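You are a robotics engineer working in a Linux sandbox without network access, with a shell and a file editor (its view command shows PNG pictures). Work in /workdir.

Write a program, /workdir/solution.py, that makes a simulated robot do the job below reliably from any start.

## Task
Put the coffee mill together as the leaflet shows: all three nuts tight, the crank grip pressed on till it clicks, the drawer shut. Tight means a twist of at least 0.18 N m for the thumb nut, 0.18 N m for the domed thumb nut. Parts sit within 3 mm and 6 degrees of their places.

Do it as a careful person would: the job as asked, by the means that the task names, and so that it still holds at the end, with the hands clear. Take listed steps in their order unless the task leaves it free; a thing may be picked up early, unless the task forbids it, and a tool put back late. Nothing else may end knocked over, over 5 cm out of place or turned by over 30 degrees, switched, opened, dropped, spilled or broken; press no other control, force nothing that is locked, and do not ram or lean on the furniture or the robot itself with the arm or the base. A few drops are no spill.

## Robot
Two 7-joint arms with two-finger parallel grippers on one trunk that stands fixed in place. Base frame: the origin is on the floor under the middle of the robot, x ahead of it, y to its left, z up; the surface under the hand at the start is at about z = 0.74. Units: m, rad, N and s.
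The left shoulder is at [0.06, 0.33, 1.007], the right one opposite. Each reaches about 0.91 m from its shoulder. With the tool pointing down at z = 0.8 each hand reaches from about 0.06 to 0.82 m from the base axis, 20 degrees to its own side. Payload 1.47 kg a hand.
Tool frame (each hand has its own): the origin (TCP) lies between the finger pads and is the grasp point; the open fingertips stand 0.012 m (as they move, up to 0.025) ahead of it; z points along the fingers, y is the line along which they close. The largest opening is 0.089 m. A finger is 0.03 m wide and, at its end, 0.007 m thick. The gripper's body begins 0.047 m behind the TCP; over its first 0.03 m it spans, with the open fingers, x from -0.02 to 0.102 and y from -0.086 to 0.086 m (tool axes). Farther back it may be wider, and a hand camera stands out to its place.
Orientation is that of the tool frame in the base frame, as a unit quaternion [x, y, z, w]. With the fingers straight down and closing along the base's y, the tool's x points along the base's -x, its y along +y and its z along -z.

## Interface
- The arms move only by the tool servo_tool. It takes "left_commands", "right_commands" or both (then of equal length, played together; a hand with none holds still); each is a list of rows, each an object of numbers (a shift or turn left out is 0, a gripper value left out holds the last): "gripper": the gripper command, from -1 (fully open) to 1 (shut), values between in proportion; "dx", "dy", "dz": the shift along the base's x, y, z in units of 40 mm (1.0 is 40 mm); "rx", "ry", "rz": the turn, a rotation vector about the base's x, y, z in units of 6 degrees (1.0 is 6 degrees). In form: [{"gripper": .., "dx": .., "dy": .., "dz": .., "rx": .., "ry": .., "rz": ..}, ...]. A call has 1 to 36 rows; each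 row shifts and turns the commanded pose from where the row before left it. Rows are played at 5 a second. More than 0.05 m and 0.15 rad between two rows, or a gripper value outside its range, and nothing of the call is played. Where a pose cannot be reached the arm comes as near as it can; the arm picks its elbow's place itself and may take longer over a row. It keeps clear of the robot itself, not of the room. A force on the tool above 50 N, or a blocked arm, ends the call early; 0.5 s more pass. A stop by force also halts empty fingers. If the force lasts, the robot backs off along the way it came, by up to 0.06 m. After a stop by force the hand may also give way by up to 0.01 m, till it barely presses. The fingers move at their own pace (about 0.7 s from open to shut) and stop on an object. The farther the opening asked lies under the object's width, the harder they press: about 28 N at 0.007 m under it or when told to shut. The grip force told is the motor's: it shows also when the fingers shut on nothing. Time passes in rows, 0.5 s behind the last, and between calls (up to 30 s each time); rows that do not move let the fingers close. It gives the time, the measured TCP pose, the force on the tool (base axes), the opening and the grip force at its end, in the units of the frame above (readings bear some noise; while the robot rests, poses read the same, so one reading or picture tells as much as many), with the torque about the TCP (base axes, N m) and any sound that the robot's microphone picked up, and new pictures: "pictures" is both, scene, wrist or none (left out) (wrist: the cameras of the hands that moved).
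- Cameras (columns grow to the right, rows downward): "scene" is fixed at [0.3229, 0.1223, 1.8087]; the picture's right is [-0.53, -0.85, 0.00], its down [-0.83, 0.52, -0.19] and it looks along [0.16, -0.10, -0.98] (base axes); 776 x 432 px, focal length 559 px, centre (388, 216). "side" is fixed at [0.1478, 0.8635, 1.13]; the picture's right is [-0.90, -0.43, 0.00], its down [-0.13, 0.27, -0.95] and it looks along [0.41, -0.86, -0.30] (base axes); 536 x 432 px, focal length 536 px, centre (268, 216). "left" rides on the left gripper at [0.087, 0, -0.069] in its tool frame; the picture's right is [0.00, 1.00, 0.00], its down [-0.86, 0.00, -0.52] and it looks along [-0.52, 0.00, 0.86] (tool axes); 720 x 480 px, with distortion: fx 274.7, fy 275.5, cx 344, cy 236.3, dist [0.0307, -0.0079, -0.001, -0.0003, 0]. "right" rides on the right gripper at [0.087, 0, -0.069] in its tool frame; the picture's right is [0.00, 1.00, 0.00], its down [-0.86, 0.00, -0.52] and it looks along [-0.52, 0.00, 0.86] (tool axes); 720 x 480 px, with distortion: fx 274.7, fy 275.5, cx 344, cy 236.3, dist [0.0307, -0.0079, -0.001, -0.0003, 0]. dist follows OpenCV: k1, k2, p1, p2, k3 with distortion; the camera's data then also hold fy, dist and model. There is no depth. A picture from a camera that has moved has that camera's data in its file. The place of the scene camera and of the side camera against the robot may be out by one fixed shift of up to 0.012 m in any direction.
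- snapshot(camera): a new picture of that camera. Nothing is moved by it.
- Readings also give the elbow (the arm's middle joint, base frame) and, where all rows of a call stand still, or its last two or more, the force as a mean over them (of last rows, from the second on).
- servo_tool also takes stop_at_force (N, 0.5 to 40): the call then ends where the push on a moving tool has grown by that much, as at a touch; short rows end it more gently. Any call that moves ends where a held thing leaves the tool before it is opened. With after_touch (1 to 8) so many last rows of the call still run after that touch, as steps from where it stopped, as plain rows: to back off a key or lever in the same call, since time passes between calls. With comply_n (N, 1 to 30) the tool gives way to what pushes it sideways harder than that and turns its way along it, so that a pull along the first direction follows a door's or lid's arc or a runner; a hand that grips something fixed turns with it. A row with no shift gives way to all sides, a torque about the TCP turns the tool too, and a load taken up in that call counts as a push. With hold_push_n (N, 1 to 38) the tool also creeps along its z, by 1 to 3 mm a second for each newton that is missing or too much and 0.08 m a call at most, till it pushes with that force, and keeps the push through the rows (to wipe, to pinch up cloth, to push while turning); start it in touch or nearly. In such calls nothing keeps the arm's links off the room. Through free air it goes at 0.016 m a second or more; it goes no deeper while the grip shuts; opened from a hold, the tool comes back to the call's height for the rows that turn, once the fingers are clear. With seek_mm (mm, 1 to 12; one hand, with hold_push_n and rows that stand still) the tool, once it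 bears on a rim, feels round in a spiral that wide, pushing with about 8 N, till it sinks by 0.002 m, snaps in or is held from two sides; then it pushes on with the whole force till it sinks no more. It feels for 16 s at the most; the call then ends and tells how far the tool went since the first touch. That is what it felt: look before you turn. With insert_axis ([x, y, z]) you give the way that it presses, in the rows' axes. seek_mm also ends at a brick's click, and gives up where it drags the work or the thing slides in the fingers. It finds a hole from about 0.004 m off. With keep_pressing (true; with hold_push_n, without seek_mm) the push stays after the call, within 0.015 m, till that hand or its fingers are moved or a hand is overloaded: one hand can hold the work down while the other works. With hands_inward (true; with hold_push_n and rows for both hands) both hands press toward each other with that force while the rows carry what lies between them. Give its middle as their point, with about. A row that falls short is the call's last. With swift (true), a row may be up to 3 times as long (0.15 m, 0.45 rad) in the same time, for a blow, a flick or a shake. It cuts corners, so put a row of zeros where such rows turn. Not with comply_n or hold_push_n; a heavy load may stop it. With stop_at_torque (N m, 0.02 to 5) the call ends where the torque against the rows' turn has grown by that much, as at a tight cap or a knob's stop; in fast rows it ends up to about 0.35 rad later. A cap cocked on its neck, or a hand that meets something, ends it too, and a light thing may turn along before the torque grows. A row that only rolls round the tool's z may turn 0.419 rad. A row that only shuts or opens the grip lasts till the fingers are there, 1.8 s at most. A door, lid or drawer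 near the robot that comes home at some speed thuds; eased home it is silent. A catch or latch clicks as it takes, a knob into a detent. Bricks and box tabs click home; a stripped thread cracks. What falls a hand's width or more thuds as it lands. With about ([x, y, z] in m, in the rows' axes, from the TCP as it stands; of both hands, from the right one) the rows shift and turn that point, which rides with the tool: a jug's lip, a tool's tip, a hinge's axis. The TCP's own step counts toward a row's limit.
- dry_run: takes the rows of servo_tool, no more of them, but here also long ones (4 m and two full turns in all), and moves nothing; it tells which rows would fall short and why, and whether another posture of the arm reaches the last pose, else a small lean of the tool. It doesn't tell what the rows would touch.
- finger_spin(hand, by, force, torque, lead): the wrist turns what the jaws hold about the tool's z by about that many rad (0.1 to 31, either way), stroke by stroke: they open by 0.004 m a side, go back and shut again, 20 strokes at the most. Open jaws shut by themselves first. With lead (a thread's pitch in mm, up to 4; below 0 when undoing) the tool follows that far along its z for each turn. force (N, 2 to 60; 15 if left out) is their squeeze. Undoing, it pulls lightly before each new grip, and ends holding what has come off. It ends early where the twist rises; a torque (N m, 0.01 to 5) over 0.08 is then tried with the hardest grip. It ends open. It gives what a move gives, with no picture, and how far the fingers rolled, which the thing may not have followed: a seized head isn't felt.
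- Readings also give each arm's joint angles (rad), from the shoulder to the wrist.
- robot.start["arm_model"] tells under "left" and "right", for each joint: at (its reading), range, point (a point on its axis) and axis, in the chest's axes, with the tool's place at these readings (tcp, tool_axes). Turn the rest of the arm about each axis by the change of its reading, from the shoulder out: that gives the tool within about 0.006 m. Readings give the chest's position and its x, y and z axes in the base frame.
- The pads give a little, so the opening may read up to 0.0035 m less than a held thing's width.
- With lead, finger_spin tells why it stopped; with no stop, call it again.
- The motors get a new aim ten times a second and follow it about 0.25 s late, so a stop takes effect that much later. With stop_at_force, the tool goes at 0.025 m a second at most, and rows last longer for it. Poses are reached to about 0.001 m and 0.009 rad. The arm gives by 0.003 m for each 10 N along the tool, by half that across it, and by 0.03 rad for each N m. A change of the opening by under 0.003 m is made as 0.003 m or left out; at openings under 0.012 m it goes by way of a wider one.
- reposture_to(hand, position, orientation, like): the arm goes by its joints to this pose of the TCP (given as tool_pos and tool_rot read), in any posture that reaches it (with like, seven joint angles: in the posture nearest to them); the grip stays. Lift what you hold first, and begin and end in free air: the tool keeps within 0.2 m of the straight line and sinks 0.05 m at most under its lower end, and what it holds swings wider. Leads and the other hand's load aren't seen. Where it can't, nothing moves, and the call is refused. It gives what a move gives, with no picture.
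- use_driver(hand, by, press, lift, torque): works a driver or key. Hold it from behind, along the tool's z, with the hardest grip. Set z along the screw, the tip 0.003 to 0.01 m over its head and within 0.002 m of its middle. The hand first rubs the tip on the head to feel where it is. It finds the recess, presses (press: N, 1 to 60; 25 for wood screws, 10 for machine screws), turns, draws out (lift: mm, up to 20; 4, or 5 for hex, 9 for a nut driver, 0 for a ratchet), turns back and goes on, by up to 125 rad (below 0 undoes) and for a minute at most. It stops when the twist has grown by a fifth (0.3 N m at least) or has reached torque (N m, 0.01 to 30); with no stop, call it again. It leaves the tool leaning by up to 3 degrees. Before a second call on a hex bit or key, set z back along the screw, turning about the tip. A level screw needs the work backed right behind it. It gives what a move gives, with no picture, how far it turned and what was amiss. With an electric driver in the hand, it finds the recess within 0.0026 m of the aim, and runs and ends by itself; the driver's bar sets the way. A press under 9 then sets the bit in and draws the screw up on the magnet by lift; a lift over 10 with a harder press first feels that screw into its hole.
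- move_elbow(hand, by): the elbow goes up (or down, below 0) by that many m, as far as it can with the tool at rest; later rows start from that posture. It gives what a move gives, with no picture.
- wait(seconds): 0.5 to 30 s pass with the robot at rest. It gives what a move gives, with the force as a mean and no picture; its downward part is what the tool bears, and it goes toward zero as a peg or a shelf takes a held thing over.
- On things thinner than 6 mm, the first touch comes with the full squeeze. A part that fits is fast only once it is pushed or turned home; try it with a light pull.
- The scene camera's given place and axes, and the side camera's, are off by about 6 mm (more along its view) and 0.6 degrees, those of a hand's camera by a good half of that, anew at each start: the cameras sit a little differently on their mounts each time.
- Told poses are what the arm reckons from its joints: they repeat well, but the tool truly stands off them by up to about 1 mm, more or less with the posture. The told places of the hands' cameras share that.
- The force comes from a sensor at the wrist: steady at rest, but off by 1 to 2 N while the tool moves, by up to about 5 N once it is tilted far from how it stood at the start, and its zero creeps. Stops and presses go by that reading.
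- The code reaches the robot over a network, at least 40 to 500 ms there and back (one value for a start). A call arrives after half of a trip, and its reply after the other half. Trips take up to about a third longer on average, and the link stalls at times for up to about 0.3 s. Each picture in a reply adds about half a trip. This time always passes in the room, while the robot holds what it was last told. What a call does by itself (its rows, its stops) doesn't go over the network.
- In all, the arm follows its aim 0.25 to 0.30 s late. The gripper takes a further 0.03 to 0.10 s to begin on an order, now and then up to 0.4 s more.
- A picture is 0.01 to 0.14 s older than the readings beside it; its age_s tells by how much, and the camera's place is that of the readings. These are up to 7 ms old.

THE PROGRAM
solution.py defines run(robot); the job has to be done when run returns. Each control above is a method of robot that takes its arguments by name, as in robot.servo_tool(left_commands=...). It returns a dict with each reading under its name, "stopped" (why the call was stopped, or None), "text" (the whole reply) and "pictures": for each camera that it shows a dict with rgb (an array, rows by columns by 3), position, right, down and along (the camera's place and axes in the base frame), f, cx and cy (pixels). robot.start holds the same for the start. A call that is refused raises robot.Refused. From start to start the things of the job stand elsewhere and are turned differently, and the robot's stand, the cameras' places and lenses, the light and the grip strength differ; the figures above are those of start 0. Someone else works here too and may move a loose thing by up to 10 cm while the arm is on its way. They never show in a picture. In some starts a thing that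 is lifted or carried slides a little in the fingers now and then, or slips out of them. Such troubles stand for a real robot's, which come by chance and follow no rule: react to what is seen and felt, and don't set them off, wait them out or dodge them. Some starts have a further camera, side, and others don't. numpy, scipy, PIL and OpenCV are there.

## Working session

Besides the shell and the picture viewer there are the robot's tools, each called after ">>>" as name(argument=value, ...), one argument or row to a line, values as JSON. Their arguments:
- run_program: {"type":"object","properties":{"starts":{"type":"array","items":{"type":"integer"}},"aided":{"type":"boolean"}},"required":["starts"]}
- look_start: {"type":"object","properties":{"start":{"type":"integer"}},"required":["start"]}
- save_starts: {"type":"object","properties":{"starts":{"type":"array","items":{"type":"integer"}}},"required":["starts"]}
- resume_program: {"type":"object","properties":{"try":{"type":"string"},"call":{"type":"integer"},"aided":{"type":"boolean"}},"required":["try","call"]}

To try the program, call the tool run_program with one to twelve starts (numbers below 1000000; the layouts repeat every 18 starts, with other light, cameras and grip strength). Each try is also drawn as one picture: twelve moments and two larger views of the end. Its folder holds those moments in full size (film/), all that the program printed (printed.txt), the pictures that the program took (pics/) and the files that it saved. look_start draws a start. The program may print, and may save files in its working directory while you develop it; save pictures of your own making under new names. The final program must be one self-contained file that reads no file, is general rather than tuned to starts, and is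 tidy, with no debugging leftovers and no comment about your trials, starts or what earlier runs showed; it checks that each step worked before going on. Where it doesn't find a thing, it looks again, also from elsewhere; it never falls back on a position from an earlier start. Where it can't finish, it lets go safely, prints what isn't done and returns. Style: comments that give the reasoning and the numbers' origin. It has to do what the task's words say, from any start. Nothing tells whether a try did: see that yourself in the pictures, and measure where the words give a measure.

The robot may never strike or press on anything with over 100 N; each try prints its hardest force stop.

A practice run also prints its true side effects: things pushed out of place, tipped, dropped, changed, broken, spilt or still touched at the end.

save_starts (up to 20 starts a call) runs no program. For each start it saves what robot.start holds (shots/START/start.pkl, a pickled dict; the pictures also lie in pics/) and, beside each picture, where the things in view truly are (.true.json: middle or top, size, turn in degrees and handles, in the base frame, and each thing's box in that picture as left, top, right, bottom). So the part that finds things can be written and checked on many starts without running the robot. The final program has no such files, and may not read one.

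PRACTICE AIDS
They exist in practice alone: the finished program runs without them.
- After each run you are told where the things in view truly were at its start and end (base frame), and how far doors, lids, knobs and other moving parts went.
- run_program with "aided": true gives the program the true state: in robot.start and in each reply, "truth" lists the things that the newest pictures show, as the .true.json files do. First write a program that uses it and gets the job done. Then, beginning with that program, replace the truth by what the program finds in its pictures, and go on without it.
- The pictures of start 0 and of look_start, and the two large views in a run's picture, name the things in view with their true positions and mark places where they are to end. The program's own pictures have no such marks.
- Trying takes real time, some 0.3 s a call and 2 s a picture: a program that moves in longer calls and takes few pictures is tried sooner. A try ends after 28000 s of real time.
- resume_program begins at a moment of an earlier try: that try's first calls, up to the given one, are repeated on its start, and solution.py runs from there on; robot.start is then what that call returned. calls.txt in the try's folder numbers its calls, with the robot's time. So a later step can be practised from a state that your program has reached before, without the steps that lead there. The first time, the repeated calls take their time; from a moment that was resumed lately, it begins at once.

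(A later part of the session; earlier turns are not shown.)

```bash
cd /workdir; cat src/i_job.py
```

```text
# ---------------------------------------------------------------- putting the mill together

# For each part, in mm: the height of its seat in the mill, how far above that it first meets the mill, and
# how far above it the part is let go. Nuts rest on their threads, and the grip on its catch; ring, bush and
# washer are guided by then and drop the last bit, which keeps the fingers off the mill.
SEATS = {"spindle": (64, 8, 0), "ring": (72, 14, 7), "hopper": (86, 59.5, 0), "nut": (91, 11, 6),
         "bush": (134, 49.5, 4), "washer": (146, 37.5, 2), "crank": (154, 29.5, 0), "dome": (172, 11.5, 6),
         "grip": (157.2, 15.8, 2)}
TIGHT = 0.27        # N m: half as much again as the task asks, and under the 0.3 at which the pads slip
GIVE = 0.15 * MM    # the arm gives so far for each newton across the tool


def sideways(spin=0.0, *offset):
    """A step of the tool: a turn about the vertical, and a shift."""
    return np.r_[np.hstack(offset) if offset else np.zeros(3), 0, 0, spin]


class Job(Handler):
    """The leaflet's steps."""

    def part(self, kind):
        return next(part for part in self.mill.riders if part.kind == kind)

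    def site_gaps(self, poses, part):
        """How far a part keeps from the body's base, 145 mm square, at each pose of that."""
        return norm((np.abs(placed(np.linalg.inv(poses), part.skin[:60])[..., :2]) - 0.0725).clip(0)).min(-1)

    def site_costs(self, poses):
        """How well each pose of the body suits the work.

        The left hand turns all three nuts. With the body turned 141 degrees from that arm's bearing,
        each stud leaves it the widest swing, the slot faces it, and the crank points between the arms.
        """
        middles = poses[:, :2, 3]
        bearings = np.arctan2(*(middles - self.left.shoulder[:2]).T[::-1])
        askew = wrap(np.arctan2(poses[:, 1, 0], poses[:, 0, 0]) - bearings + 141 * DEG)
        left, right = (norm(middles - arm.shoulder[:2]) for arm in self.arms)
        # A part that is closer than 12 mm is moved aside first, which caps its cost.
        return (askew / (20 * DEG)) ** 4 + ((left - 0.53) / 0.08) ** 4 + (right / 0.66) ** 12 \
            + sum((0.035 / self.site_gaps(poses, part).clip(12 * MM)) ** 2 for part in self.loose())

    def site(self):
        """The best pose for the body: off the boards, well on the table, and where wood shows or is only hidden."""
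        body, wood = self.mill, self.bare.copy()
        for thing in (body, *self.loose()):
            wood |= within(thing.middle, thing.shape.radius + 0.02)
        free = (self.relief(body, *self.loose()).heights(MAP, 3) < TABLE + MM) \
            & (ndimage.distance_transform_edt(self.top) * MAP_CELL > 0.02)
        places = MAP[::3, ::3][(free & within(self.left.shoulder, 0.64) & within(self.right.shoulder, 0.75))[::3, ::3]]
        poses = np.array([shift(place) @ turn(Z, math.atan2(*(place - self.left.shoulder)[1::-1]) + angle * DEG)
                          for place in places for angle in range(-161, -120, 10)] + [body.pose])
        sole = placed(poses, grid(*[np.linspace(-0.075, 0.075, 12)] * 2, [0]).reshape(-1, 3))
        cells = ((sole - MAP[0, 0]) / MAP_CELL + 0.5).astype(int)[..., :2].clip(0, np.array(free.shape) - 1).T
        costs = self.site_costs(poses) + np.where(free[tuple(cells)].all(0), 100 * (~wood[tuple(cells)]).mean(0), np.inf)
        costs[-1] = self.site_costs(poses[-1:])[0] - 2      # it stays unless another pose is clearly better
        return poses[costs.argmin()]

    def place_body(self):
        self.empty_hands()
        if self.setbacks:       # something may have come to lie on the site
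            self.survey()
        body = self.mill
        self.orient_mill()
        for _ in range(6):
            self.reserved = site = self.site()
            if np.array_equal(site, body.pose):
                return
            crowd = [part for part in self.loose() if self.site_gaps(site, part) < 12 * MM]
            if crowd:
                self.clear_away(crowd[0])
                continue
            grasps, relief = Grasps(body), self.relief(body)
            self.bare |= within(body.middle, 0.11)
            self.carry_over(body, grasps, *(Holds(self.arms, grasps, [pose], relief) for pose in (body.pose, site)))
            self.orient_mill()
        raise Trouble("the body doesn't come to stand as it should")

    def sight(self, arm, base):
        """One picture that shows both how the part sits in the hand and where its base stands."""
        view, guess, others = arm.check_hold(), base.at(base.pose), self.others(base)
        fit([guess], [view], others, (2.5, 1.2, 0.7), doubt((2, 2, 0.3), (0.1, 0.1, 1 if base is self.mill else 4)))
        if match(guess, [view], others) < FAINT:
            raise Trouble(f"the {base.kind} is no longer where it was")
        base.move(guess.pose)

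    def line_up(self, arm, base, seat, height):
        """Brings the held part to a height above its seat, which is given in the base's frame."""
        self.travel(arm, raised(base.pose @ seat, height) @ arm.grasp)
        self.sight(arm, base)
        if arm.lower(raised(base.pose @ seat, height) @ arm.grasp) > 3 * MM:
            raise Trouble(f"something is in the way of the {arm.part.kind}")
        self.sight(arm, base)
        arm.settle(raised(base.pose @ seat, height) @ arm.grasp)

    def work_in(self, arm, pose):
        """Lowers the held part to the pose, feeling for the way where it catches. True if it gets there."""
        part, down = arm.part, {"hold_push_n": 3, "insert_axis": [0, 0, -1]}

        def left():
            return part.pose[2, 3] - pose[2, 3]

        for _ in range(4):
            # What is set on its seat goes on till it touches, as it may have slid in the fingers.
            beyond = 0 if part.kind in ("ring", "bush", "washer") else 12 * MM
            arm.feel(raised(arm.tool, -left() - beyond), step=2 * MM)
            stuck = left()
            if stuck < 2.5 * MM:
                return True
            # The hopper's holes must find the studs, and the crank the flats of the hexagon, 60 degrees apart.
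            if part.kind in ("hopper", "crank") and stuck < 20 * MM:
                sweep = [-1.2] * 30 + [1.2] * 60 if part.kind == "crank" else [-0.25] * 10 + [0.25] * 20 + [-0.25] * 10
                for first in range(0, len(sweep), 5):
                    hub = (part.pose[:3, 3] - arm.tool[:3, 3]).tolist()
                    arm.send([sideways(angle * DEG) for angle in sweep[first:first + 5]], about=hub, **down)
                    if left() < stuck - 3 * MM:
                        break
            if left() > stuck - 2 * MM:
                arm.send([np.zeros(6)] * 3, seek_mm=4, **down)
            if left() > stuck - 1.5 * MM:
                break
        return False

    def follow_crank(self, views):
        """Finds where the crank points by now: it turns freely with the spindle."""
        crank = self.part("crank")
        others = self.others(crank)
        _, turned = best_first(best_shift(crank.at(crank.pose @ around), views, others, 2, np.zeros((1, 3)))
                               for around in headings(4))[0]
        fitted = [(weight * max(fit([guess], views, others, prior=doubt(1, (0.3, 0.3, 4))), 1), guess)
                  for weight, guess in ((1.5, crank.at(crank.pose)), (1, turned))]
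        crank.move(best_first(fitted)[0][1].pose)

    def is_seated(self, part, base, seat, slack=0.0):
        """Looks whether the part is at its seat, or up to the slack above it, and notes it if so."""
        drawer = part.kind == "drawer"      # only its front shows, and the slot keeps it level
        sides = [heading(base.pose) - angle * DEG for angle in (55, 125) if drawer]
        views = self.locate_mill(self.look_round(part.at(base.pose @ seat), 2, sides, part))
        if part.kind in ("dome", "grip"):
            self.follow_crank(views)
        goal = base.pose @ seat
        guess = part.at(raised(goal, slack))
        fit([guess], views, self.others(part), (2.5, 1.2, 0.7), doubt((3, 3, 0.5), 0.3) if drawer else doubt(3, 4))
        off = difference(guess.pose, goal)
        seated = match(guess, views, self.others(part)) > FAINT and norm(off[:2]) < 3 * MM \
            and -3 * MM < off[2] < slack + 3 * MM and norm(off[3:5]) < 6 * DEG
        self.note(part, seated)
        if seated:      # only the crank is free to stand otherwise than its seat
            part.move(raised(goal, slack) @ turn(Z, off[5] * (part.kind == "crank")))
        return seated

    def note(self, part, mounted):
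        for group in (self.things, self.mill.riders):
            if part in group:
                group.remove(part)
        (self.mill.riders if mounted else self.things).append(part)

    def point_crank(self, arm, crank, lead=0.0):
        """Turns the crank, and the spindle with it, to point as in the leaflet: to the right of the drawer."""
        pose, angle = crank.pose, wrap(heading(self.mill.pose) - heading(crank.pose))
        count = int(abs(angle) / (3 * DEG)) + 1
        arm.send([sideways((angle + lead) / count)] * count, about=(pose[:3, 3] - arm.tool[:3, 3]).tolist())
        crank.move(pose @ turn(Z, angle))

    def mount(self, part, base, seat):
        """Brings a part from the table to its seat."""
        _, entry, release = np.array(SEATS[part.kind]) * MM
        arm, goal, opening = self.fetch(part, raised(base.pose @ seat, release), 38 * DEG * (part.kind == "crank"))
        target = inverse(base.pose) @ goal
        for _ in range(3):
            self.line_up(arm, base, target, entry - release + 8 * MM)
            if self.work_in(arm, base.pose @ target):
                break
        else:
            raise Trouble(f"the {part.kind} doesn't go on")
        if part.kind == "crank":
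            self.point_crank(arm, part)
        arm.let_go(opening)

    def install(self, part, x=0.0, y=0.0):
        """Fits a part x and y mm off the axis of the mill or, for the grip, of the crank's hub, and makes it fast."""
        base = self.part("crank") if part.kind == "grip" else self.mill
        height, _, release = np.array(SEATS[part.kind]) * MM
        seat = shift(x * MM, y * MM, TABLE + height - base.pose[2, 3])
        finish = {"nut": self.fasten, "dome": self.fasten, "grip": self.press_grip}.get(part.kind)
        slack = release if finish else 0
        if not self.setbacks or self.left.part or self.right.part or not self.is_seated(part, base, seat, slack):
            self.mount(part, base, seat)
            if not self.is_seated(part, base, seat, slack):
                raise Trouble(f"the {part.kind} doesn't sit in its place")
        if finish:
            finish(part)
            if not self.is_seated(part, base, seat):
                raise Trouble(f"the {part.kind} isn't down on its seat")

    def descend(self, arm, goal, width, alone=True):
        """Takes an empty hand down to a tight spot."""
        self.travel(arm, goal, width, alone)
        if arm.lower(goal) > 3 * MM:
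            raise Trouble(f"something is in the way of the {arm.name} hand")
        arm.settle(goal)

    def swing_round(self, nut, hindrance=None):
        """The left tool's pose at the start of a stroke on the nut, and the angle that it may turn from there."""
        arm, axis = self.left, np.r_[nut.pose[:2, 3], TABLE + SEATS[nut.kind][0] * MM]
        behind = math.atan2(*(axis - arm.shoulder)[1::-1]) + 180 * DEG
        # The fingertips reach down to 6 mm above the seat: they hold the knurl all along its way.
        tools = np.array([raised(shift(axis), 6 * MM + finger_reach(0.025)) @ pointing(behind + angle * DEG)
                          for angle in range(-160, 161, 5)])
        able = (strain(arm, tools) < np.inf) & (hand_clearance(arm, tools, self.relief(nut), 0.034, 0.025) > 2.5 * MM)
        if hindrance:
            able &= hindrance.gap(placed(tools, hand_points(0.034, 0.025)), hindrance.WIDE) > 5 * MM
        runs, _ = ndimage.label(able)
        run = np.flatnonzero(runs == np.bincount(runs, able).argmax())
        if not able.any() or len(run) < 8:
            raise Trouble(f"the left hand has no room to turn the {nut.kind}")
        spare = max(len(run) - 25, 0) // 2      # 120 degrees a stroke are enough
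        return tools[run[-1 - spare]], (len(run) - 1 - 2 * spare) * 5 * DEG

    def screw(self, nut, hindrance=None):
        """Turns a nut down, stroke by stroke, till the wrist feels it tight."""
        arm = self.left
        start, stroke = self.swing_round(nut, hindrance)
        self.descend(arm, start, 0.034, alone=not hindrance)
        count, rest_force, rest_torque = math.ceil(stroke / (22 * DEG)), arm.force, arm.torque
        snug, twist = False, 0
        arm.grip(0)
        for _ in range(round(12 * 2 * math.pi / stroke)):       # the threads are six turns long
            if not arm.holds(nut.kind):
                raise Trouble(f"the fingers missed the {nut.kind}")
            if snug:
                # The twist grows by up to 0.035 N m a degree, too fast for a stop that comes 0.25 s late.
                for _ in range(int(stroke / (2 * DEG))):
                    arm.send([sideways(-2 * DEG)])
                    twist = arm.torque[2] - rest_torque[2]
                    if twist > TIGHT:
                        break
                snug = twist > 0.06
            else:       # the pitch is 1 mm
                snug = arm.send([sideways(-stroke / count, 0, 0, -stroke / count / (2 * math.pi) * MM)] * count,
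                                stop_at_torque=0.12)
            if twist > 0.8 * TIGHT:         # a weak grip slips a little sooner
                break
            # A push from the side shows that the hand isn't on the nut's axis. Half of it is yielded to.
            back = sideways(wrap(yaw(start) - yaw(arm.tool)), (arm.force - rest_force)[:2] * GIVE / 2,
                            start[2, 3] - arm.tool[2, 3])
            arm.send([np.zeros(6)] + [back / count] * count + [np.zeros(6)] * 2, [0.034] * (count + 2) + [0])
        else:
            raise Trouble(f"the {nut.kind} doesn't get tight")
        arm.grip(0.034)
        nut.move(shift(nut.pose[:2, 3], TABLE + SEATS[nut.kind][0] * MM))

    def fork_crank(self):
        """Puts the right hand's fingers to both sides of the crank's end, nearly level to leave the left hand room."""
        arm, crank, relief = self.right, self.part("crank"), self.relief()
        pin = carry(crank.pose, np.array([THROW, 0, 17]) * MM)
        tools = np.array([shift(pin) @ pointing(heading(crank.pose) + skew * DEG, tilt * DEG) @ shift(0, 0, -0.012)
                          for skew in range(-45, 46, 15) for tilt in (55, 65, 75)])
        costs = strain(arm, tools) + crowding(hand_clearance(arm, tools, relief, 0.03, 0.013)) \
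            + 6 * (1 + dot(tools[:, :3, 2], crank.pose[:3, 0])) - 15 * tools[:, 2, 2] + self.whim(len(tools))
        self.park(self.left)
        for fork in tools[np.argsort(costs)[:np.isfinite(costs).sum()]]:
            if arm.reaches(sum(self.route(arm, arm.tool, fork, relief), []) + [fork]):
                self.descend(arm, fork, 0.03)
                arm.grip(0)
                if not 3 * MM < arm.width < 22 * MM:        # the pin is 6.6 mm thick, the disc under it 19.2
                    raise Trouble("the fingers missed the crank's end")
                # The crank has to sink freely under the nut, so it gets 2 mm of play a side, or 1.4 degrees.
                arm.grip(arm.width + 4 * MM)
                return self.point_crank(arm, crank, 1.4 * DEG)
        raise Trouble("the right hand can't hold the crank")

    def fasten(self, nut):
        """Screws a nut tight. The spindle would turn along with the domed one, so the crank is held meanwhile."""
        if nut.kind == "nut":
            return self.screw(nut)
        self.fork_crank()
        self.screw(nut, Relief([carry(self.right.tool, hand_points(0.023, 0.023))]))
        self.park(self.left)
        self.right.grip(0.034)

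    def shut_tool(self, tools):
        """The arm and the one of the tool poses that suit shut fingers best."""
        relief = self.relief()
        costs = np.array([strain(arm, tools) + crowding(hand_clearance(arm, raised(tools, 10 * MM), relief, 0, 0))
                          for arm in self.arms]) + self.whim((2, len(tools)))
        if costs.min() == np.inf:
            raise Trouble("no hand can push there")
        return self.arms[cheapest(costs)[0]], tools[cheapest(costs)[1]]

    def press_grip(self, grip):
        """Presses on the grip's top with shut fingers, as it would slide between the pads, till it clicks."""
        top = carry(grip.pose, grip.shape.high[2] * Z)
        arm, tool = self.shut_tool(np.array([raised(shift(top), finger_reach(0)) @ around @ DOWN
                                             for around in headings(15)]))
        self.descend(arm, raised(tool, 6 * MM), 0)
        if not arm.feel(raised(tool, -6 * MM), step=2 * MM):
            raise Trouble("the fingers missed the grip")
        for force in (12, 20, 27, 33, 38):
            if not self.clicked():
                arm.send([np.zeros(6)] * 12, hold_push_n=force)
        arm.rise(30 * MM)
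        if not self.clicked():
            raise Trouble("the grip doesn't click")

    def clicked(self):
        return any(sound in arm.heard for arm in self.arms for sound in ("snap", "click"))

    def insert_drawer(self, drawer):
        """Slides the drawer half-way in, 5 mm above the slot's floor: as far as the fingers on its wall allow."""
        outside, halfway = shift(0, -0.145, 0.018), shift(0, -0.068, 0.018)
        arm, _, opening = self.fetch(drawer, self.mill.pose @ halfway)
        self.travel(arm, self.mill.pose @ outside @ arm.grasp)
        arm.check_hold()
        if arm.lower(self.mill.pose @ outside @ arm.grasp) > 3 * MM:
            raise Trouble("something is in the way of the drawer")
        # The camera now faces away from the mill, so the slot is felt for; it has under 1 mm of play a side.
        for aside in (0, -1, 1, -2, 2, -3, 3, -4, 4):
            start, end = (self.mill.pose @ shift(aside * MM, 0, 0) @ place @ arm.grasp for place in (outside, halfway))
            arm.settle(start)
            arm.feel(end, step=3 * MM)
            if norm(difference(end, arm.tool)[:3]) < 12 * MM:
                break
            arm.move(start, step=10 * MM)
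        else:
            raise Trouble("the drawer doesn't go into its slot")
        if not arm.feel(raised(arm.tool, -12 * MM), 2.5, 1.5 * MM):
            arm.move(start, step=10 * MM)
            raise Trouble("the slot's floor isn't under the drawer")
        arm.let_go(opening)
        self.note(drawer, True)
        arm.rise(40 * MM)

    def install_drawer(self, drawer):
        """Puts the drawer in and pushes its knob. There is no catch, and the mill itself slides at about 10 N."""
        if drawer not in self.mill.riders:
            self.insert_drawer(drawer)
        arm, tool = self.shut_tool(np.array([self.mill.pose @ shift(0, -0.175, 0.052) @ pointing(90 * DEG, tilt * DEG)
                                             for tilt in (-20, -25)]))
        inward, seat = self.mill.pose[:3, 1], shift(0, -0.0212, 0.013)
        self.descend(arm, tool, 0)
        # With the drawer shut the TCP stands 110 mm from the mill's axis.
        arm.feel(shift(0.072 * inward) @ tool, 5, 1.5 * MM)
        arm.move(shift(-0.03 * inward) @ arm.tool, step=10 * MM)
        drawer.move(self.mill.pose @ seat)
        if not self.is_seated(drawer, self.mill, seat):
            self.note(drawer, True)     # it is in the slot all the same, and needs another push
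            raise Trouble("the drawer isn't shut")

    def steps(self):
        """The leaflet's steps in their order: what each is called, and the call that does it."""
        yield "find the parts", self.survey
        yield "stand the body ready", self.place_body
        for kind in ("spindle", "ring", "hopper"):
            yield f"fit the {kind}", self.install, self.loose(kind)[0]
        for nut, side in zip(self.loose("nut"), (1, -1)):
            yield "screw a thumb nut on", self.install, nut, side * STUD, side * STUD
        for kind in ("bush", "washer", "crank", "dome"):
            yield f"fit the {kind}", self.install, self.loose(kind)[0]
        for arm in self.arms:
            arm.heard = ""      # from here on a click is the grip's
        yield "press the grip on", self.install, self.loose("grip")[0], THROW
        yield "put the drawer in", self.install_drawer, self.loose("drawer")[0]


def run(robot):
    job = Job(robot)
    for name, *call in job.steps():
        try:
            job.persist(*call)
        except Trouble as trouble:
            print(f"Not done: {name} ({trouble}), and the leaflet's steps after that.")
            break
    else:
        print("The mill is put together.")
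    try:
        job.persist(job.finish)
    except Trouble:
        print("The hands couldn't be brought clear.")
```

```bash
cd /workdir; cat src/g_bench.py src/h_handle.py
```

```text
# ---------------------------------------------------------------- looking and moving over the table

OPEN = 0.089
# The first look round, for the left hand: the place aimed at, the tool's turn from facing away from the
# shoulder, and its tilt. The right hand's is its mirror image about y = 0.12, the middle of the work.
SURVEY = [(0.66, 0.44, 28, -5), (0.52, 0.40, 95, 10), (0.68, 0.34, 170, 28), (0.44, 0.26, 200, 18),
          (0.56, 0.22, 275, 5), (0.70, 0.24, 332, -22)]
# In the order of the search: a thing that is found hides its place from those that may be taken for it.
FIXTURES = ("leaflet", "big board", "small board")
PARTS = ("hopper", "drawer", "ring", "washer", "nut", "nut", "crank", "spindle", "grip", "bush", "dome")


def aimed(target, around, tilt, distance):
    """The tool pose that shows the target 6 degrees above the picture's middle, clear of the fingers."""
    tool = pointing(around, tilt)
    return shift(target) @ tool @ shift(-carry(CAMERA @ turn(X, 6 * DEG), distance * Z))


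def within(place, radius):
    return norm(MAP[..., :2] - place[:2]) < radius


class Bench:
    """The robot at the table: what it knows of the things there, and how it gets about among them."""

    def __init__(self, robot):
        self.left, self.right = self.arms = [Arm(robot, name) for name in HANDS]
        self.shapes = make_shapes()
        self.mill, self.things, self.views = None, [], []
        self.bare = self.top = self.near = None     # maps: bare wood, the table's top, and what of that is in reach
        self.reserved = None        # the pose where the mill is built
        self.setbacks, self.chance = 0, np.random.default_rng(0)

    def whim(self, shape):
        """Noise for costs, so that what has gone wrong is not done again in just the same way."""
        return self.chance.uniform(0, 2 * self.setbacks, shape)

    def others(self, *these):
        return [part for thing in self.things if thing not in these for part in thing.parts if part not in these]

    def relief(self, *without):
        return Relief(carry(part.pose, part.shape.surface) + part.shape.cell / 2 * Z
                      for part in self.others(*without, self.left.part, self.right.part))

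    def route(self, arm, start, goal, relief, load=None):
        """Up, across and down to above the goal, as low as keeps 20 mm from all that is known.

        The load is a held part's surface in the tool frame. An empty hand crosses 70 mm above the
        table at least, which clears any part that has been moved into its way.
        """
        across = np.array([start, *arm.path(start, goal, 40 * MM if load is None else 25 * MM, unwind=True)])
        points = hand_points(OPEN, 0) if load is None else np.vstack([hand_points(0.05, 0), load])
        gaps = np.minimum(relief.gap(placed(across, points), relief.WIDE), forearm_gap(arm, across, relief) + 15 * MM)
        lowest = across[:, 2, 3] + 20 * MM - gaps
        end = raised(goal, max(lowest[-1] - goal[2, 3], 0))
        height = max(lowest.max(), TABLE + 0.095 if load is None else 0)
        across[:, 2, 3] = np.linspace(max(start[2, 3], height), max(goal[2, 3], height), len(across))
        return arm.path(start, across[0], 25 * MM), list(across[1:]), arm.path(across[-1], end, 25 * MM)

    def go(self, arm, goal, width):
        """Follows the route to the goal if the arm can. True if it did."""
        load = arm.part and carry(inverse(arm.grasp), arm.part.shape.skin)
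        rise, across, sink = self.route(arm, arm.tool, goal, self.relief(), load)
        if not arm.reaches(rise + across + sink):
            return False
        # The arm cuts corners, so it comes to rest after the rise.
        if rise[-1][2, 3] > arm.tool[2, 3] + MM:
            arm.play(rise)
        arm.play(across + [across[-1]] + sink, width)
        return True

    def travel(self, arm, goal, width=None, alone=True):
        """Takes the tool to the goal, or as near above it as is safe without feeling the way."""
        if alone:
            self.park(self.right if arm is self.left else self.left)
        # The shoulder can wind up bit by bit towards joint 1's end at 3.05 rad; from home it starts afresh.
        if (abs(arm.joints[0]) > 2.3 and not arm.part) or not self.go(arm, goal, width):
            self.park(arm)
            if not self.go(arm, goal, width):
                raise Trouble(f"the {arm.name} arm can't reach there")

    def park(self, arm):
        if arm.is_home():
            return
        if not self.go(arm, arm.home, None if arm.part else OPEN):
            for _ in range(10):     # with a joint at its end it rises by only a centimetre a call
                with contextlib.suppress(Trouble):
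                    arm.rise(max(arm.home[2, 3] - arm.tool[2, 3], MM))
        # A part isn't swung about for less than a quarter turn of the upper arm or the forearm.
        if not arm.is_home() or np.abs(arm.joints[[2, 4]]).max() > (1.5 if arm.part else 0.3):
            arm.unwind()

    def overview(self):
        """Takes pictures of the whole work from all round; a later round aims at slightly other places."""
        scatter, self.views = 0.04 if self.views else 0, []
        for arm, (x, y, around, tilt) in itertools.product(self.arms, SURVEY):
            if not arm.part:
                target = np.array([x, 0.12 + arm.side * (y - 0.12) + self.chance.uniform(-scatter, scatter), TABLE])
                around = math.atan2(*(target - arm.shoulder)[1::-1]) + arm.side * around * DEG
                # From 0.33 m up the hand passes over all but the leaflet, which is further back.
                self.travel(arm, aimed(target, around, tilt * DEG, 0.33 / math.cos((25 - tilt) * DEG)), OPEN)
                self.views.append(arm.look())

    def look_round(self, thing, count=3, sides=(), without=None):
        """Close pictures of a thing from different sides, or from the given ones, by the hand that does it best."""
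        target, relief = thing.middle, self.relief()
        ways = grid(np.arange(0, 360, 15), (-28, -14, 0, 14), (1, 1.2, 1.45, 1.8)).reshape(-1, 3)
        tools = np.array([aimed(target, around * DEG, tilt * DEG, far * (0.15 + thing.shape.radius))
                          for around, tilt, far in ways])
        rays = target + ((tools @ CAMERA)[:, None, :3, 3] - target) * np.linspace(0.08, 0.8, 30)[:, None]
        hidden = self.relief(thing, without).gap(rays, 1) < 0
        blocked = relief.gap(placed(tools, hand_points(OPEN, 0)[::3]), relief.WIDE) < 20 * MM
        offers = []
        for arm in self.arms:
            # A slanting view tells more of how a thing lies.
            costs = strain(arm, tools) + 4 * ways[:, 2] + ways[:, 1] / 20 + 8 * hidden + self.whim(len(ways))
            costs[blocked | (forearm_gap(arm, tools, relief) < 10 * MM) | bool(arm.part)] = np.inf
            chosen, total = [], int(arm.is_home())
            for side in sides or [None] * count:
                # The camera stands opposite the tool's heading.
                wish = 0 if side is None else (wrap(ways[:, 0] + 180 - side / DEG, 360) / 15) ** 2 + ways[:, 1] / 4
                chosen.append((costs + wish).argmin())
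                total += (costs + wish).min()
                costs = costs + 8 * np.exp(-(wrap(ways[:, 0] - ways[chosen[-1], 0], 360) / 60) ** 2)
            offers.append((total, arm, tools[chosen]))
        total, arm, tools = min(offers, key=lambda offer: offer[0])
        if total == np.inf:
            raise Trouble(f"no hand can get a look at the {thing.kind}")
        views, spin = [], Posture(arm.shoulder, arm.tool).spin
        for tool in tools[np.argsort(Posture(arm.shoulder, tools).spin * -np.sign(spin))]:
            self.travel(arm, tool, OPEN)
            views.append(arm.look())
        return views

    def survey(self):
        """Finds everything on the table. The mill's body also shows how each camera sits on its hand."""
        eyes = [arm.eye for arm in self.arms]
        self.overview()
        for eye in eyes:
            eye.wood = wood_colour([view for view in self.views if view.eye is eye])
        self.bare, self.top = table_maps(self.views)
        # Things beyond the arms' reach can't be parts of the job.
        self.near = self.top & (within(self.left.shoulder, 0.84) | within(self.right.shoulder, 0.84))
        _, body = seek(Thing("body", self.shapes["body"], np.eye(4)), self.views, [], self.near)[0]
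        body.move(levelled(body.pose))
        fit([body], self.views, (), (6, 3, 1.5, 1), LEVEL, eyes)
        if match(body, self.views, ()) < LIKELY:
            raise Trouble("the mill's body doesn't show")
        self.mill, self.things = body, [body]
        self.find([Thing(kind, self.shapes[kind], body.pose) for kind in PARTS[:1] + FIXTURES + PARTS[1:]])

    def find(self, things):
        """Finds things in the pictures of the whole table, and looks closer at the doubtful parts."""
        self.things = [thing for thing in self.things if thing not in things]
        known = self.others()
        for thing in things:
            part = thing.kind in PARTS
            score, found = seek(thing, self.views, known, self.near if part else self.top)[0]
            thing.move(rested(found) if part else levelled(found.pose))
            if score > (SURE if part else FAINT):
                known.append(thing)
            if part or thing in known:
                self.things.append(thing)
        # The tallest go first, as the hand could hit them while it looks at the rest.
        for thing in sorted(self.things, key=lambda thing: -thing.shape.high[2]):
            if thing not in known:
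                self.locate(thing, known)
                known.append(thing)

    def locate(self, thing, known=None):
        """Makes sure from close by how a loose part lies.

        If it isn't there, the search goes on round that place, then in the pictures of the whole
        table, then twice in new ones.
        """
        leads, tried, known = [(1, thing.at(thing.pose))], [], known or self.others(thing)
        best, found = 0, None
        for stage, looks in enumerate((2, 2, 3, 3)):
            if stage > 1:
                self.overview()
            if stage:
                fresh = [~within(place, 15 * MM) for place in tried]
                leads += seek(thing, self.views, known, np.all([self.near, *fresh], 0))
            for _ in range(looks):
                # A place gets a second look only if the match there is good.
                leads = best_first((score, lead) for score, lead in leads if score > best * (best > WEAK) and sum(
                    norm(footing(lead) - place) < 15 * MM for place in tried) < 1 + (score > LIKELY))
                if not leads:
                    break
                thing.move(leads.pop(0)[1].pose)
                tried.append(footing(thing))
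                with contextlib.suppress(Trouble):      # a place that no hand can look at is of no use
                    views = self.look_round(thing)
                    best, found = best_first([(best, found), search(thing, tried[-1], views, known, 80, twins(thing))])[0]
                    if best > LIKELY:
                        return thing.move(rested(found))
                    nearby = seek(thing, views, known, self.near & within(thing.middle, 0.15), 6)
                    leads += [lead for lead in nearby if lead[0] > WEAK]
            # In glare or deep shade a weak match will do, once the whole table has shown nothing better.
            if stage and best > WEAK:
                return thing.move(rested(found))
        raise Trouble(f"the {thing.kind} can't be found")

    def locate_mill(self, views):
        """Fits the mill to the views; if it has been pushed away, finds it again."""
        mill = self.mill
        for attempt in range(3):
            guess, others = mill.at(levelled(mill.pose)), self.others(mill)
            fit([guess], views, others, (3, 1.5, 0.8), LEVEL)
            score = match(guess, views, others)
            if score < LIKELY:
                score, guess = trace(mill, views, others)
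            if score > FAINT:
                mill.move(guess.pose)
            if score > LIKELY:
                return views
            if attempt:
                self.overview()
            views = self.views if attempt else self.look_round(mill)
        raise Trouble("the mill can't be found")

    def orient_mill(self):
        """Finds on which of two sides the body has its slot; from above it looks the same both ways round."""
        body = self.mill
        views = self.locate_mill(self.look_round(body, sides=[heading(body.pose) + side * DEG for side in (90, -90)]))
        body.move(max((body.pose, body.pose @ turn(Z, 180 * DEG)),
                      key=lambda pose: openness(body.at(pose), views, self.others(body))))


# ---------------------------------------------------------------- taking parts up and setting them down

EASY, HARD = 10, 25     # costs of a way to move a part: not worth a detour, and worth clearing a neighbour for


def resting_poses(part, spot):
    """How a part may be set down on a level spot: standing, or on its side to be taken anew."""
    lying = [around @ turn(Y, (101 if part.kind == "spindle" else 90) * DEG) for around in headings(45)]
    standing = [np.eye(4)] if part.shape.turned else headings(45)
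    for posture in standing + (lying if part.kind in ("spindle", "nut", "dome", "grip", "bush") else []):
        middle, lowest = carry(posture, part.shape.middle), carry(posture, part.shape.skin)[:, 2].min()
        yield shift(spot - (middle[0], middle[1], lowest)) @ posture


class Handler(Bench):
    """Moves parts about. It takes whichever hand and grasp suit both ends of the way."""

    def loose(self, kind=None):
        return [thing for thing in self.things if thing.kind in PARTS and kind in (None, thing.kind)]

    def spots(self, part):
        """A few level places with room round them, on the table or a board, handy for both arms."""
        heights, radius = self.relief(part).heights(MAP), part.shape.radius
        size = 2 * int((radius + 6 * MM) / MAP_CELL) + 1
        highest = ndimage.maximum_filter(np.where(self.bare | (heights > TABLE + MM), heights, np.inf), size)
        room, rim = (ndimage.distance_transform_edt(mask) * MAP_CELL - radius
                     for mask in (heights < TABLE + 11 * MM, self.top))
        costs = (0.05 / room.clip(MM)) ** 2 + (0.05 / rim.clip(MM)) ** 4 \
            + (0.15 / norm(MAP - self.mill.middle)) ** 4 + ((MAP[..., 0] - 0.5) / 0.15) ** 4 \
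            + sum((norm(MAP[..., :2] - arm.shoulder[:2]) / 0.63) ** 8 for arm in self.arms)
        costs[(highest - ndimage.minimum_filter(heights, size) > 1.5 * MM) | (highest > TABLE + 11 * MM)] = np.inf
        costs[within(self.reserved[:3, 3], 0.115 + radius)] = np.inf
        for _ in range(3):
            if costs.min() < np.inf:
                spot = np.r_[MAP[cheapest(costs)][:2], highest[cheapest(costs)]]
                yield costs.min(), spot
                costs[within(spot, 0.08)] = np.inf

    def choose(self, part, grasps, here, there):
        """The cheapest arm and grasp for taking the part from here to there that the robot can really follow."""
        costs = here.costs + there.costs + grasps.costs + self.whim(here.costs.shape)
        relief = self.relief(part)
        for _ in range(12):
            choice = cheapest(costs)
            if costs[choice] == np.inf:
                break
            arm, frame = self.arms[choice[0]], grasps.frames[choice[1]]
            first, second = here.way(choice)[0] @ frame, there.way(choice)[0] @ frame
            self.park(self.arms[1 - choice[0]])
            poses = sum(self.route(arm, arm.tool, first, relief), []) + [first] * 3 \
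                + sum(self.route(arm, first, second, relief, carry(inverse(frame), part.shape.skin)), []) + [second]
            if arm.reaches(poses):
                return choice
            costs[choice[0], norm(grasps.frames[:, :3, 2] - frame[:3, 2]) < 0.01] += 5
            costs[choice] = np.inf
        raise Trouble(f"no hand can move the {part.kind}")

    def pick(self, part, grasps, here, choice):
        """Takes the part up, after a last look that it is still there. Gives the arm that holds it."""
        arm, frame = self.arms[choice[0]], grasps.frames[choice[1]]
        pose, opening = here.way(choice)
        part.move(pose)
        self.travel(arm, pose @ frame, OPEN)        # narrower, the fingers could hide the part
        view, guess = arm.look(), part.at(pose)
        fit([guess], [view], self.others(part), (2.5, 1.2), doubt((1.5, 1.5, 0.5), (0.3, 0.3, 1)))
        if match(guess, [view], self.others(part)) < FAINT:
            raise Trouble(f"the {part.kind} is no longer where it was")
        goal = guess.pose @ frame
        arm.grip(opening)
        if arm.lower(goal) > 4 * MM:
            raise Trouble(f"something is in the way of the fingers at the {part.kind}")
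        arm.settle(raised(goal, max(arm.tool[2, 3] - goal[2, 3], 0)))
        arm.grip(0)
        if not arm.holds(part.kind):
            raise Trouble(f"the fingers missed the {part.kind}")
        # Across the pads the part is now centred; along them it stays where it was.
        arm.taken, arm.source = frame @ shift(carry(inverse(goal), arm.tool[:3, 3]) * (1, 0, 1)), guess.pose
        arm.hold(part, arm.taken)
        arm.rise(16 * MM)
        if not arm.holds(part.kind):
            raise Trouble(f"the {part.kind} has slipped out")
        return arm

    def put(self, arm, pose, opening):
        """Sets the held part down, by touch."""
        part = arm.part
        self.travel(arm, pose @ arm.grasp)
        arm.check_hold()
        # A small part may well rest on something else; it is looked at again before it is taken.
        if arm.lower(pose @ arm.grasp, 15 * MM, 3 * MM) > (4 if part is self.mill else 20) * MM:
            raise Trouble(f"something is in the way of the {part.kind}")
        arm.let_go(opening)
        part.move(pose)
        arm.rise(30 * MM)

    def stopover(self, part, grasps, here, there=None):
        """The best place to set the part down on its way from here to there: the cost, and the holds for it."""
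        offers, relief = [(np.inf, None)], self.relief(part)
        for cost, spot in self.spots(part):
            for pose in resting_poses(part, spot):
                stop = Holds(self.arms, grasps, alike(part, pose), relief)
                onward = (stop.costs + there.costs + grasps.costs).min() if there else 0
                # A part that is upside down takes two stops, the first on its side.
                if lean(pose) < lean(part.pose) - 45 * DEG:
                    onward = min(onward, 3 * HARD)
                offers.append((cost + (here.costs + stop.costs + grasps.costs).min() + onward + 3 * lean(pose), stop))
        return min(offers, key=lambda offer: offer[0])

    def carry_over(self, part, grasps, here, there):
        if there is None:
            raise Trouble(f"there is no place to set the {part.kind} down")
        choice = self.choose(part, grasps, here, there)
        self.put(self.pick(part, grasps, here, choice), *there.way(choice))

    def clear_away(self, part):
        self.locate(part)
        grasps = Grasps(part)
        here = Holds(self.arms, grasps, alike(part, part.pose), self.relief(part))
        self.carry_over(part, grasps, here, self.stopover(part, grasps, here)[1])

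    def obstacle(self, part, grasps, here):
        """A neighbour that lies on the part or leaves the fingers no room, if there is one."""
        near = [other for other in self.loose() if other is not part
                and norm(other.middle - part.middle) < part.shape.radius + other.shape.radius + 0.05]
        lifted = part.skin + np.array([4, 8, 16, 30])[:, None, None] * MM * Z
        for other in near:
            if other.middle[2] > part.skin[:, 2].min() + 5 * MM and (other.distance(lifted) < -1.5 * MM).sum() > 20:
                return other
        if here.costs.min() > HARD:
            for other in sorted(near, key=lambda other: norm(other.middle - part.middle)):
                if Holds(self.arms, grasps, here.poses, self.relief(part, other)).costs.min() < HARD / 2:
                    return other
        return None

    def free(self, part):
        """Finds the part and moves aside what hinders it. Gives its grasps and the holds where it lies."""
        grasps = Grasps(part)
        for _ in range(4):
            self.locate(part)
            here = Holds(self.arms, grasps, alike(part, part.pose), self.relief(part))
            other = self.obstacle(part, grasps, here)
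            if not other:
                return grasps, here
            self.clear_away(other)
        raise Trouble(f"the {part.kind} can't be got at")

    def fetch(self, part, goal, spare=0.0):
        """Gets the part into a hand that can have it at the goal, by way of the table if need be.

        Gives that arm, the one of the goal's like poses that it is to go to, and the opening for letting go.
        """
        for arm in self.arms:
            if arm.part is part and self.setbacks % 2:      # every other try keeps the hold that it has
                arm.check_hold()
                there = Holds([arm], Grasps(part, arm.grasp), alike(part, goal), self.relief(), spare)
                if there.costs.min() < HARD:
                    return arm, *there.way((0, 0))
        self.empty_hands()
        for _ in range(5):
            grasps, here = self.free(part)
            there = Holds(self.arms, grasps, alike(part, goal), self.relief(part), spare)
            direct = (here.costs + there.costs + grasps.costs).min()
            detour, stop = self.stopover(part, grasps, here, there) if direct > EASY else (np.inf, None)
            if direct < detour:
                choice = self.choose(part, grasps, here, there)
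                return self.pick(part, grasps, here, choice), *there.way(choice)
            self.carry_over(part, grasps, here, stop)
        raise Trouble(f"no hand can bring the {part.kind} to its place")

    def put_aside(self, arm):
        """Sets down what the arm holds, where it came from or on a free spot, as goes best with its grasp."""
        arm.check_hold()
        part, grasps, relief = arm.part, Grasps(arm.part, arm.grasp), self.relief()
        places = [(EASY, arm.source)] + [(cost, pose) for cost, spot in self.spots(part)
                                         for pose in resting_poses(part, spot)]
        stops = [Holds([arm], grasps, alike(part, pose), relief) for _, pose in places]
        costs = self.whim(len(stops)) + [cost + stop.costs.min() + 3 * lean(pose)
                                         for (cost, pose), stop in zip(places, stops)]
        if costs.min() == np.inf:
            raise Trouble(f"there is no place to set the {part.kind} down")
        self.put(arm, *stops[costs.argmin()].way((0, 0)))

    def empty_hands(self):
        for arm in self.arms:
            if arm.part:
                self.put_aside(arm)

    def back_off(self):
        """Gets both hands clear. A part that is still held stays in its hand."""
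        for arm in self.arms:
            if arm.part and not arm.holds(arm.part.kind):
                part, arm.part = arm.part, None
                part.move(raised(part.pose, TABLE - part.skin[:, 2].min()))     # it has fallen
            if not arm.part:
                arm.grip(min(arm.width + 10 * MM, OPEN))
            self.park(arm)

    def persist(self, step, *arguments):
        """Does a step. After a trouble it backs off, finds the mill again and starts the step anew."""
        for attempt in range(6):
            self.setbacks = attempt
            try:
                if attempt:
                    self.back_off()
                if attempt and self.mill and self.mill not in (self.left.part, self.right.part):
                    self.locate_mill(self.look_round(self.mill))
                if attempt == 4 and step != self.survey:    # one part may have been taken for another
                    self.empty_hands()
                    self.overview()
                    self.find([part for part in self.loose() if part.skin[:, 2].min() < TABLE + 0.04])
                return step(*arguments)
            except Trouble as trouble:
                print(f"Trouble: {trouble}")
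        raise Trouble("it went wrong six times")

    def finish(self):
        self.back_off()
        self.empty_hands()
        self.back_off()
```

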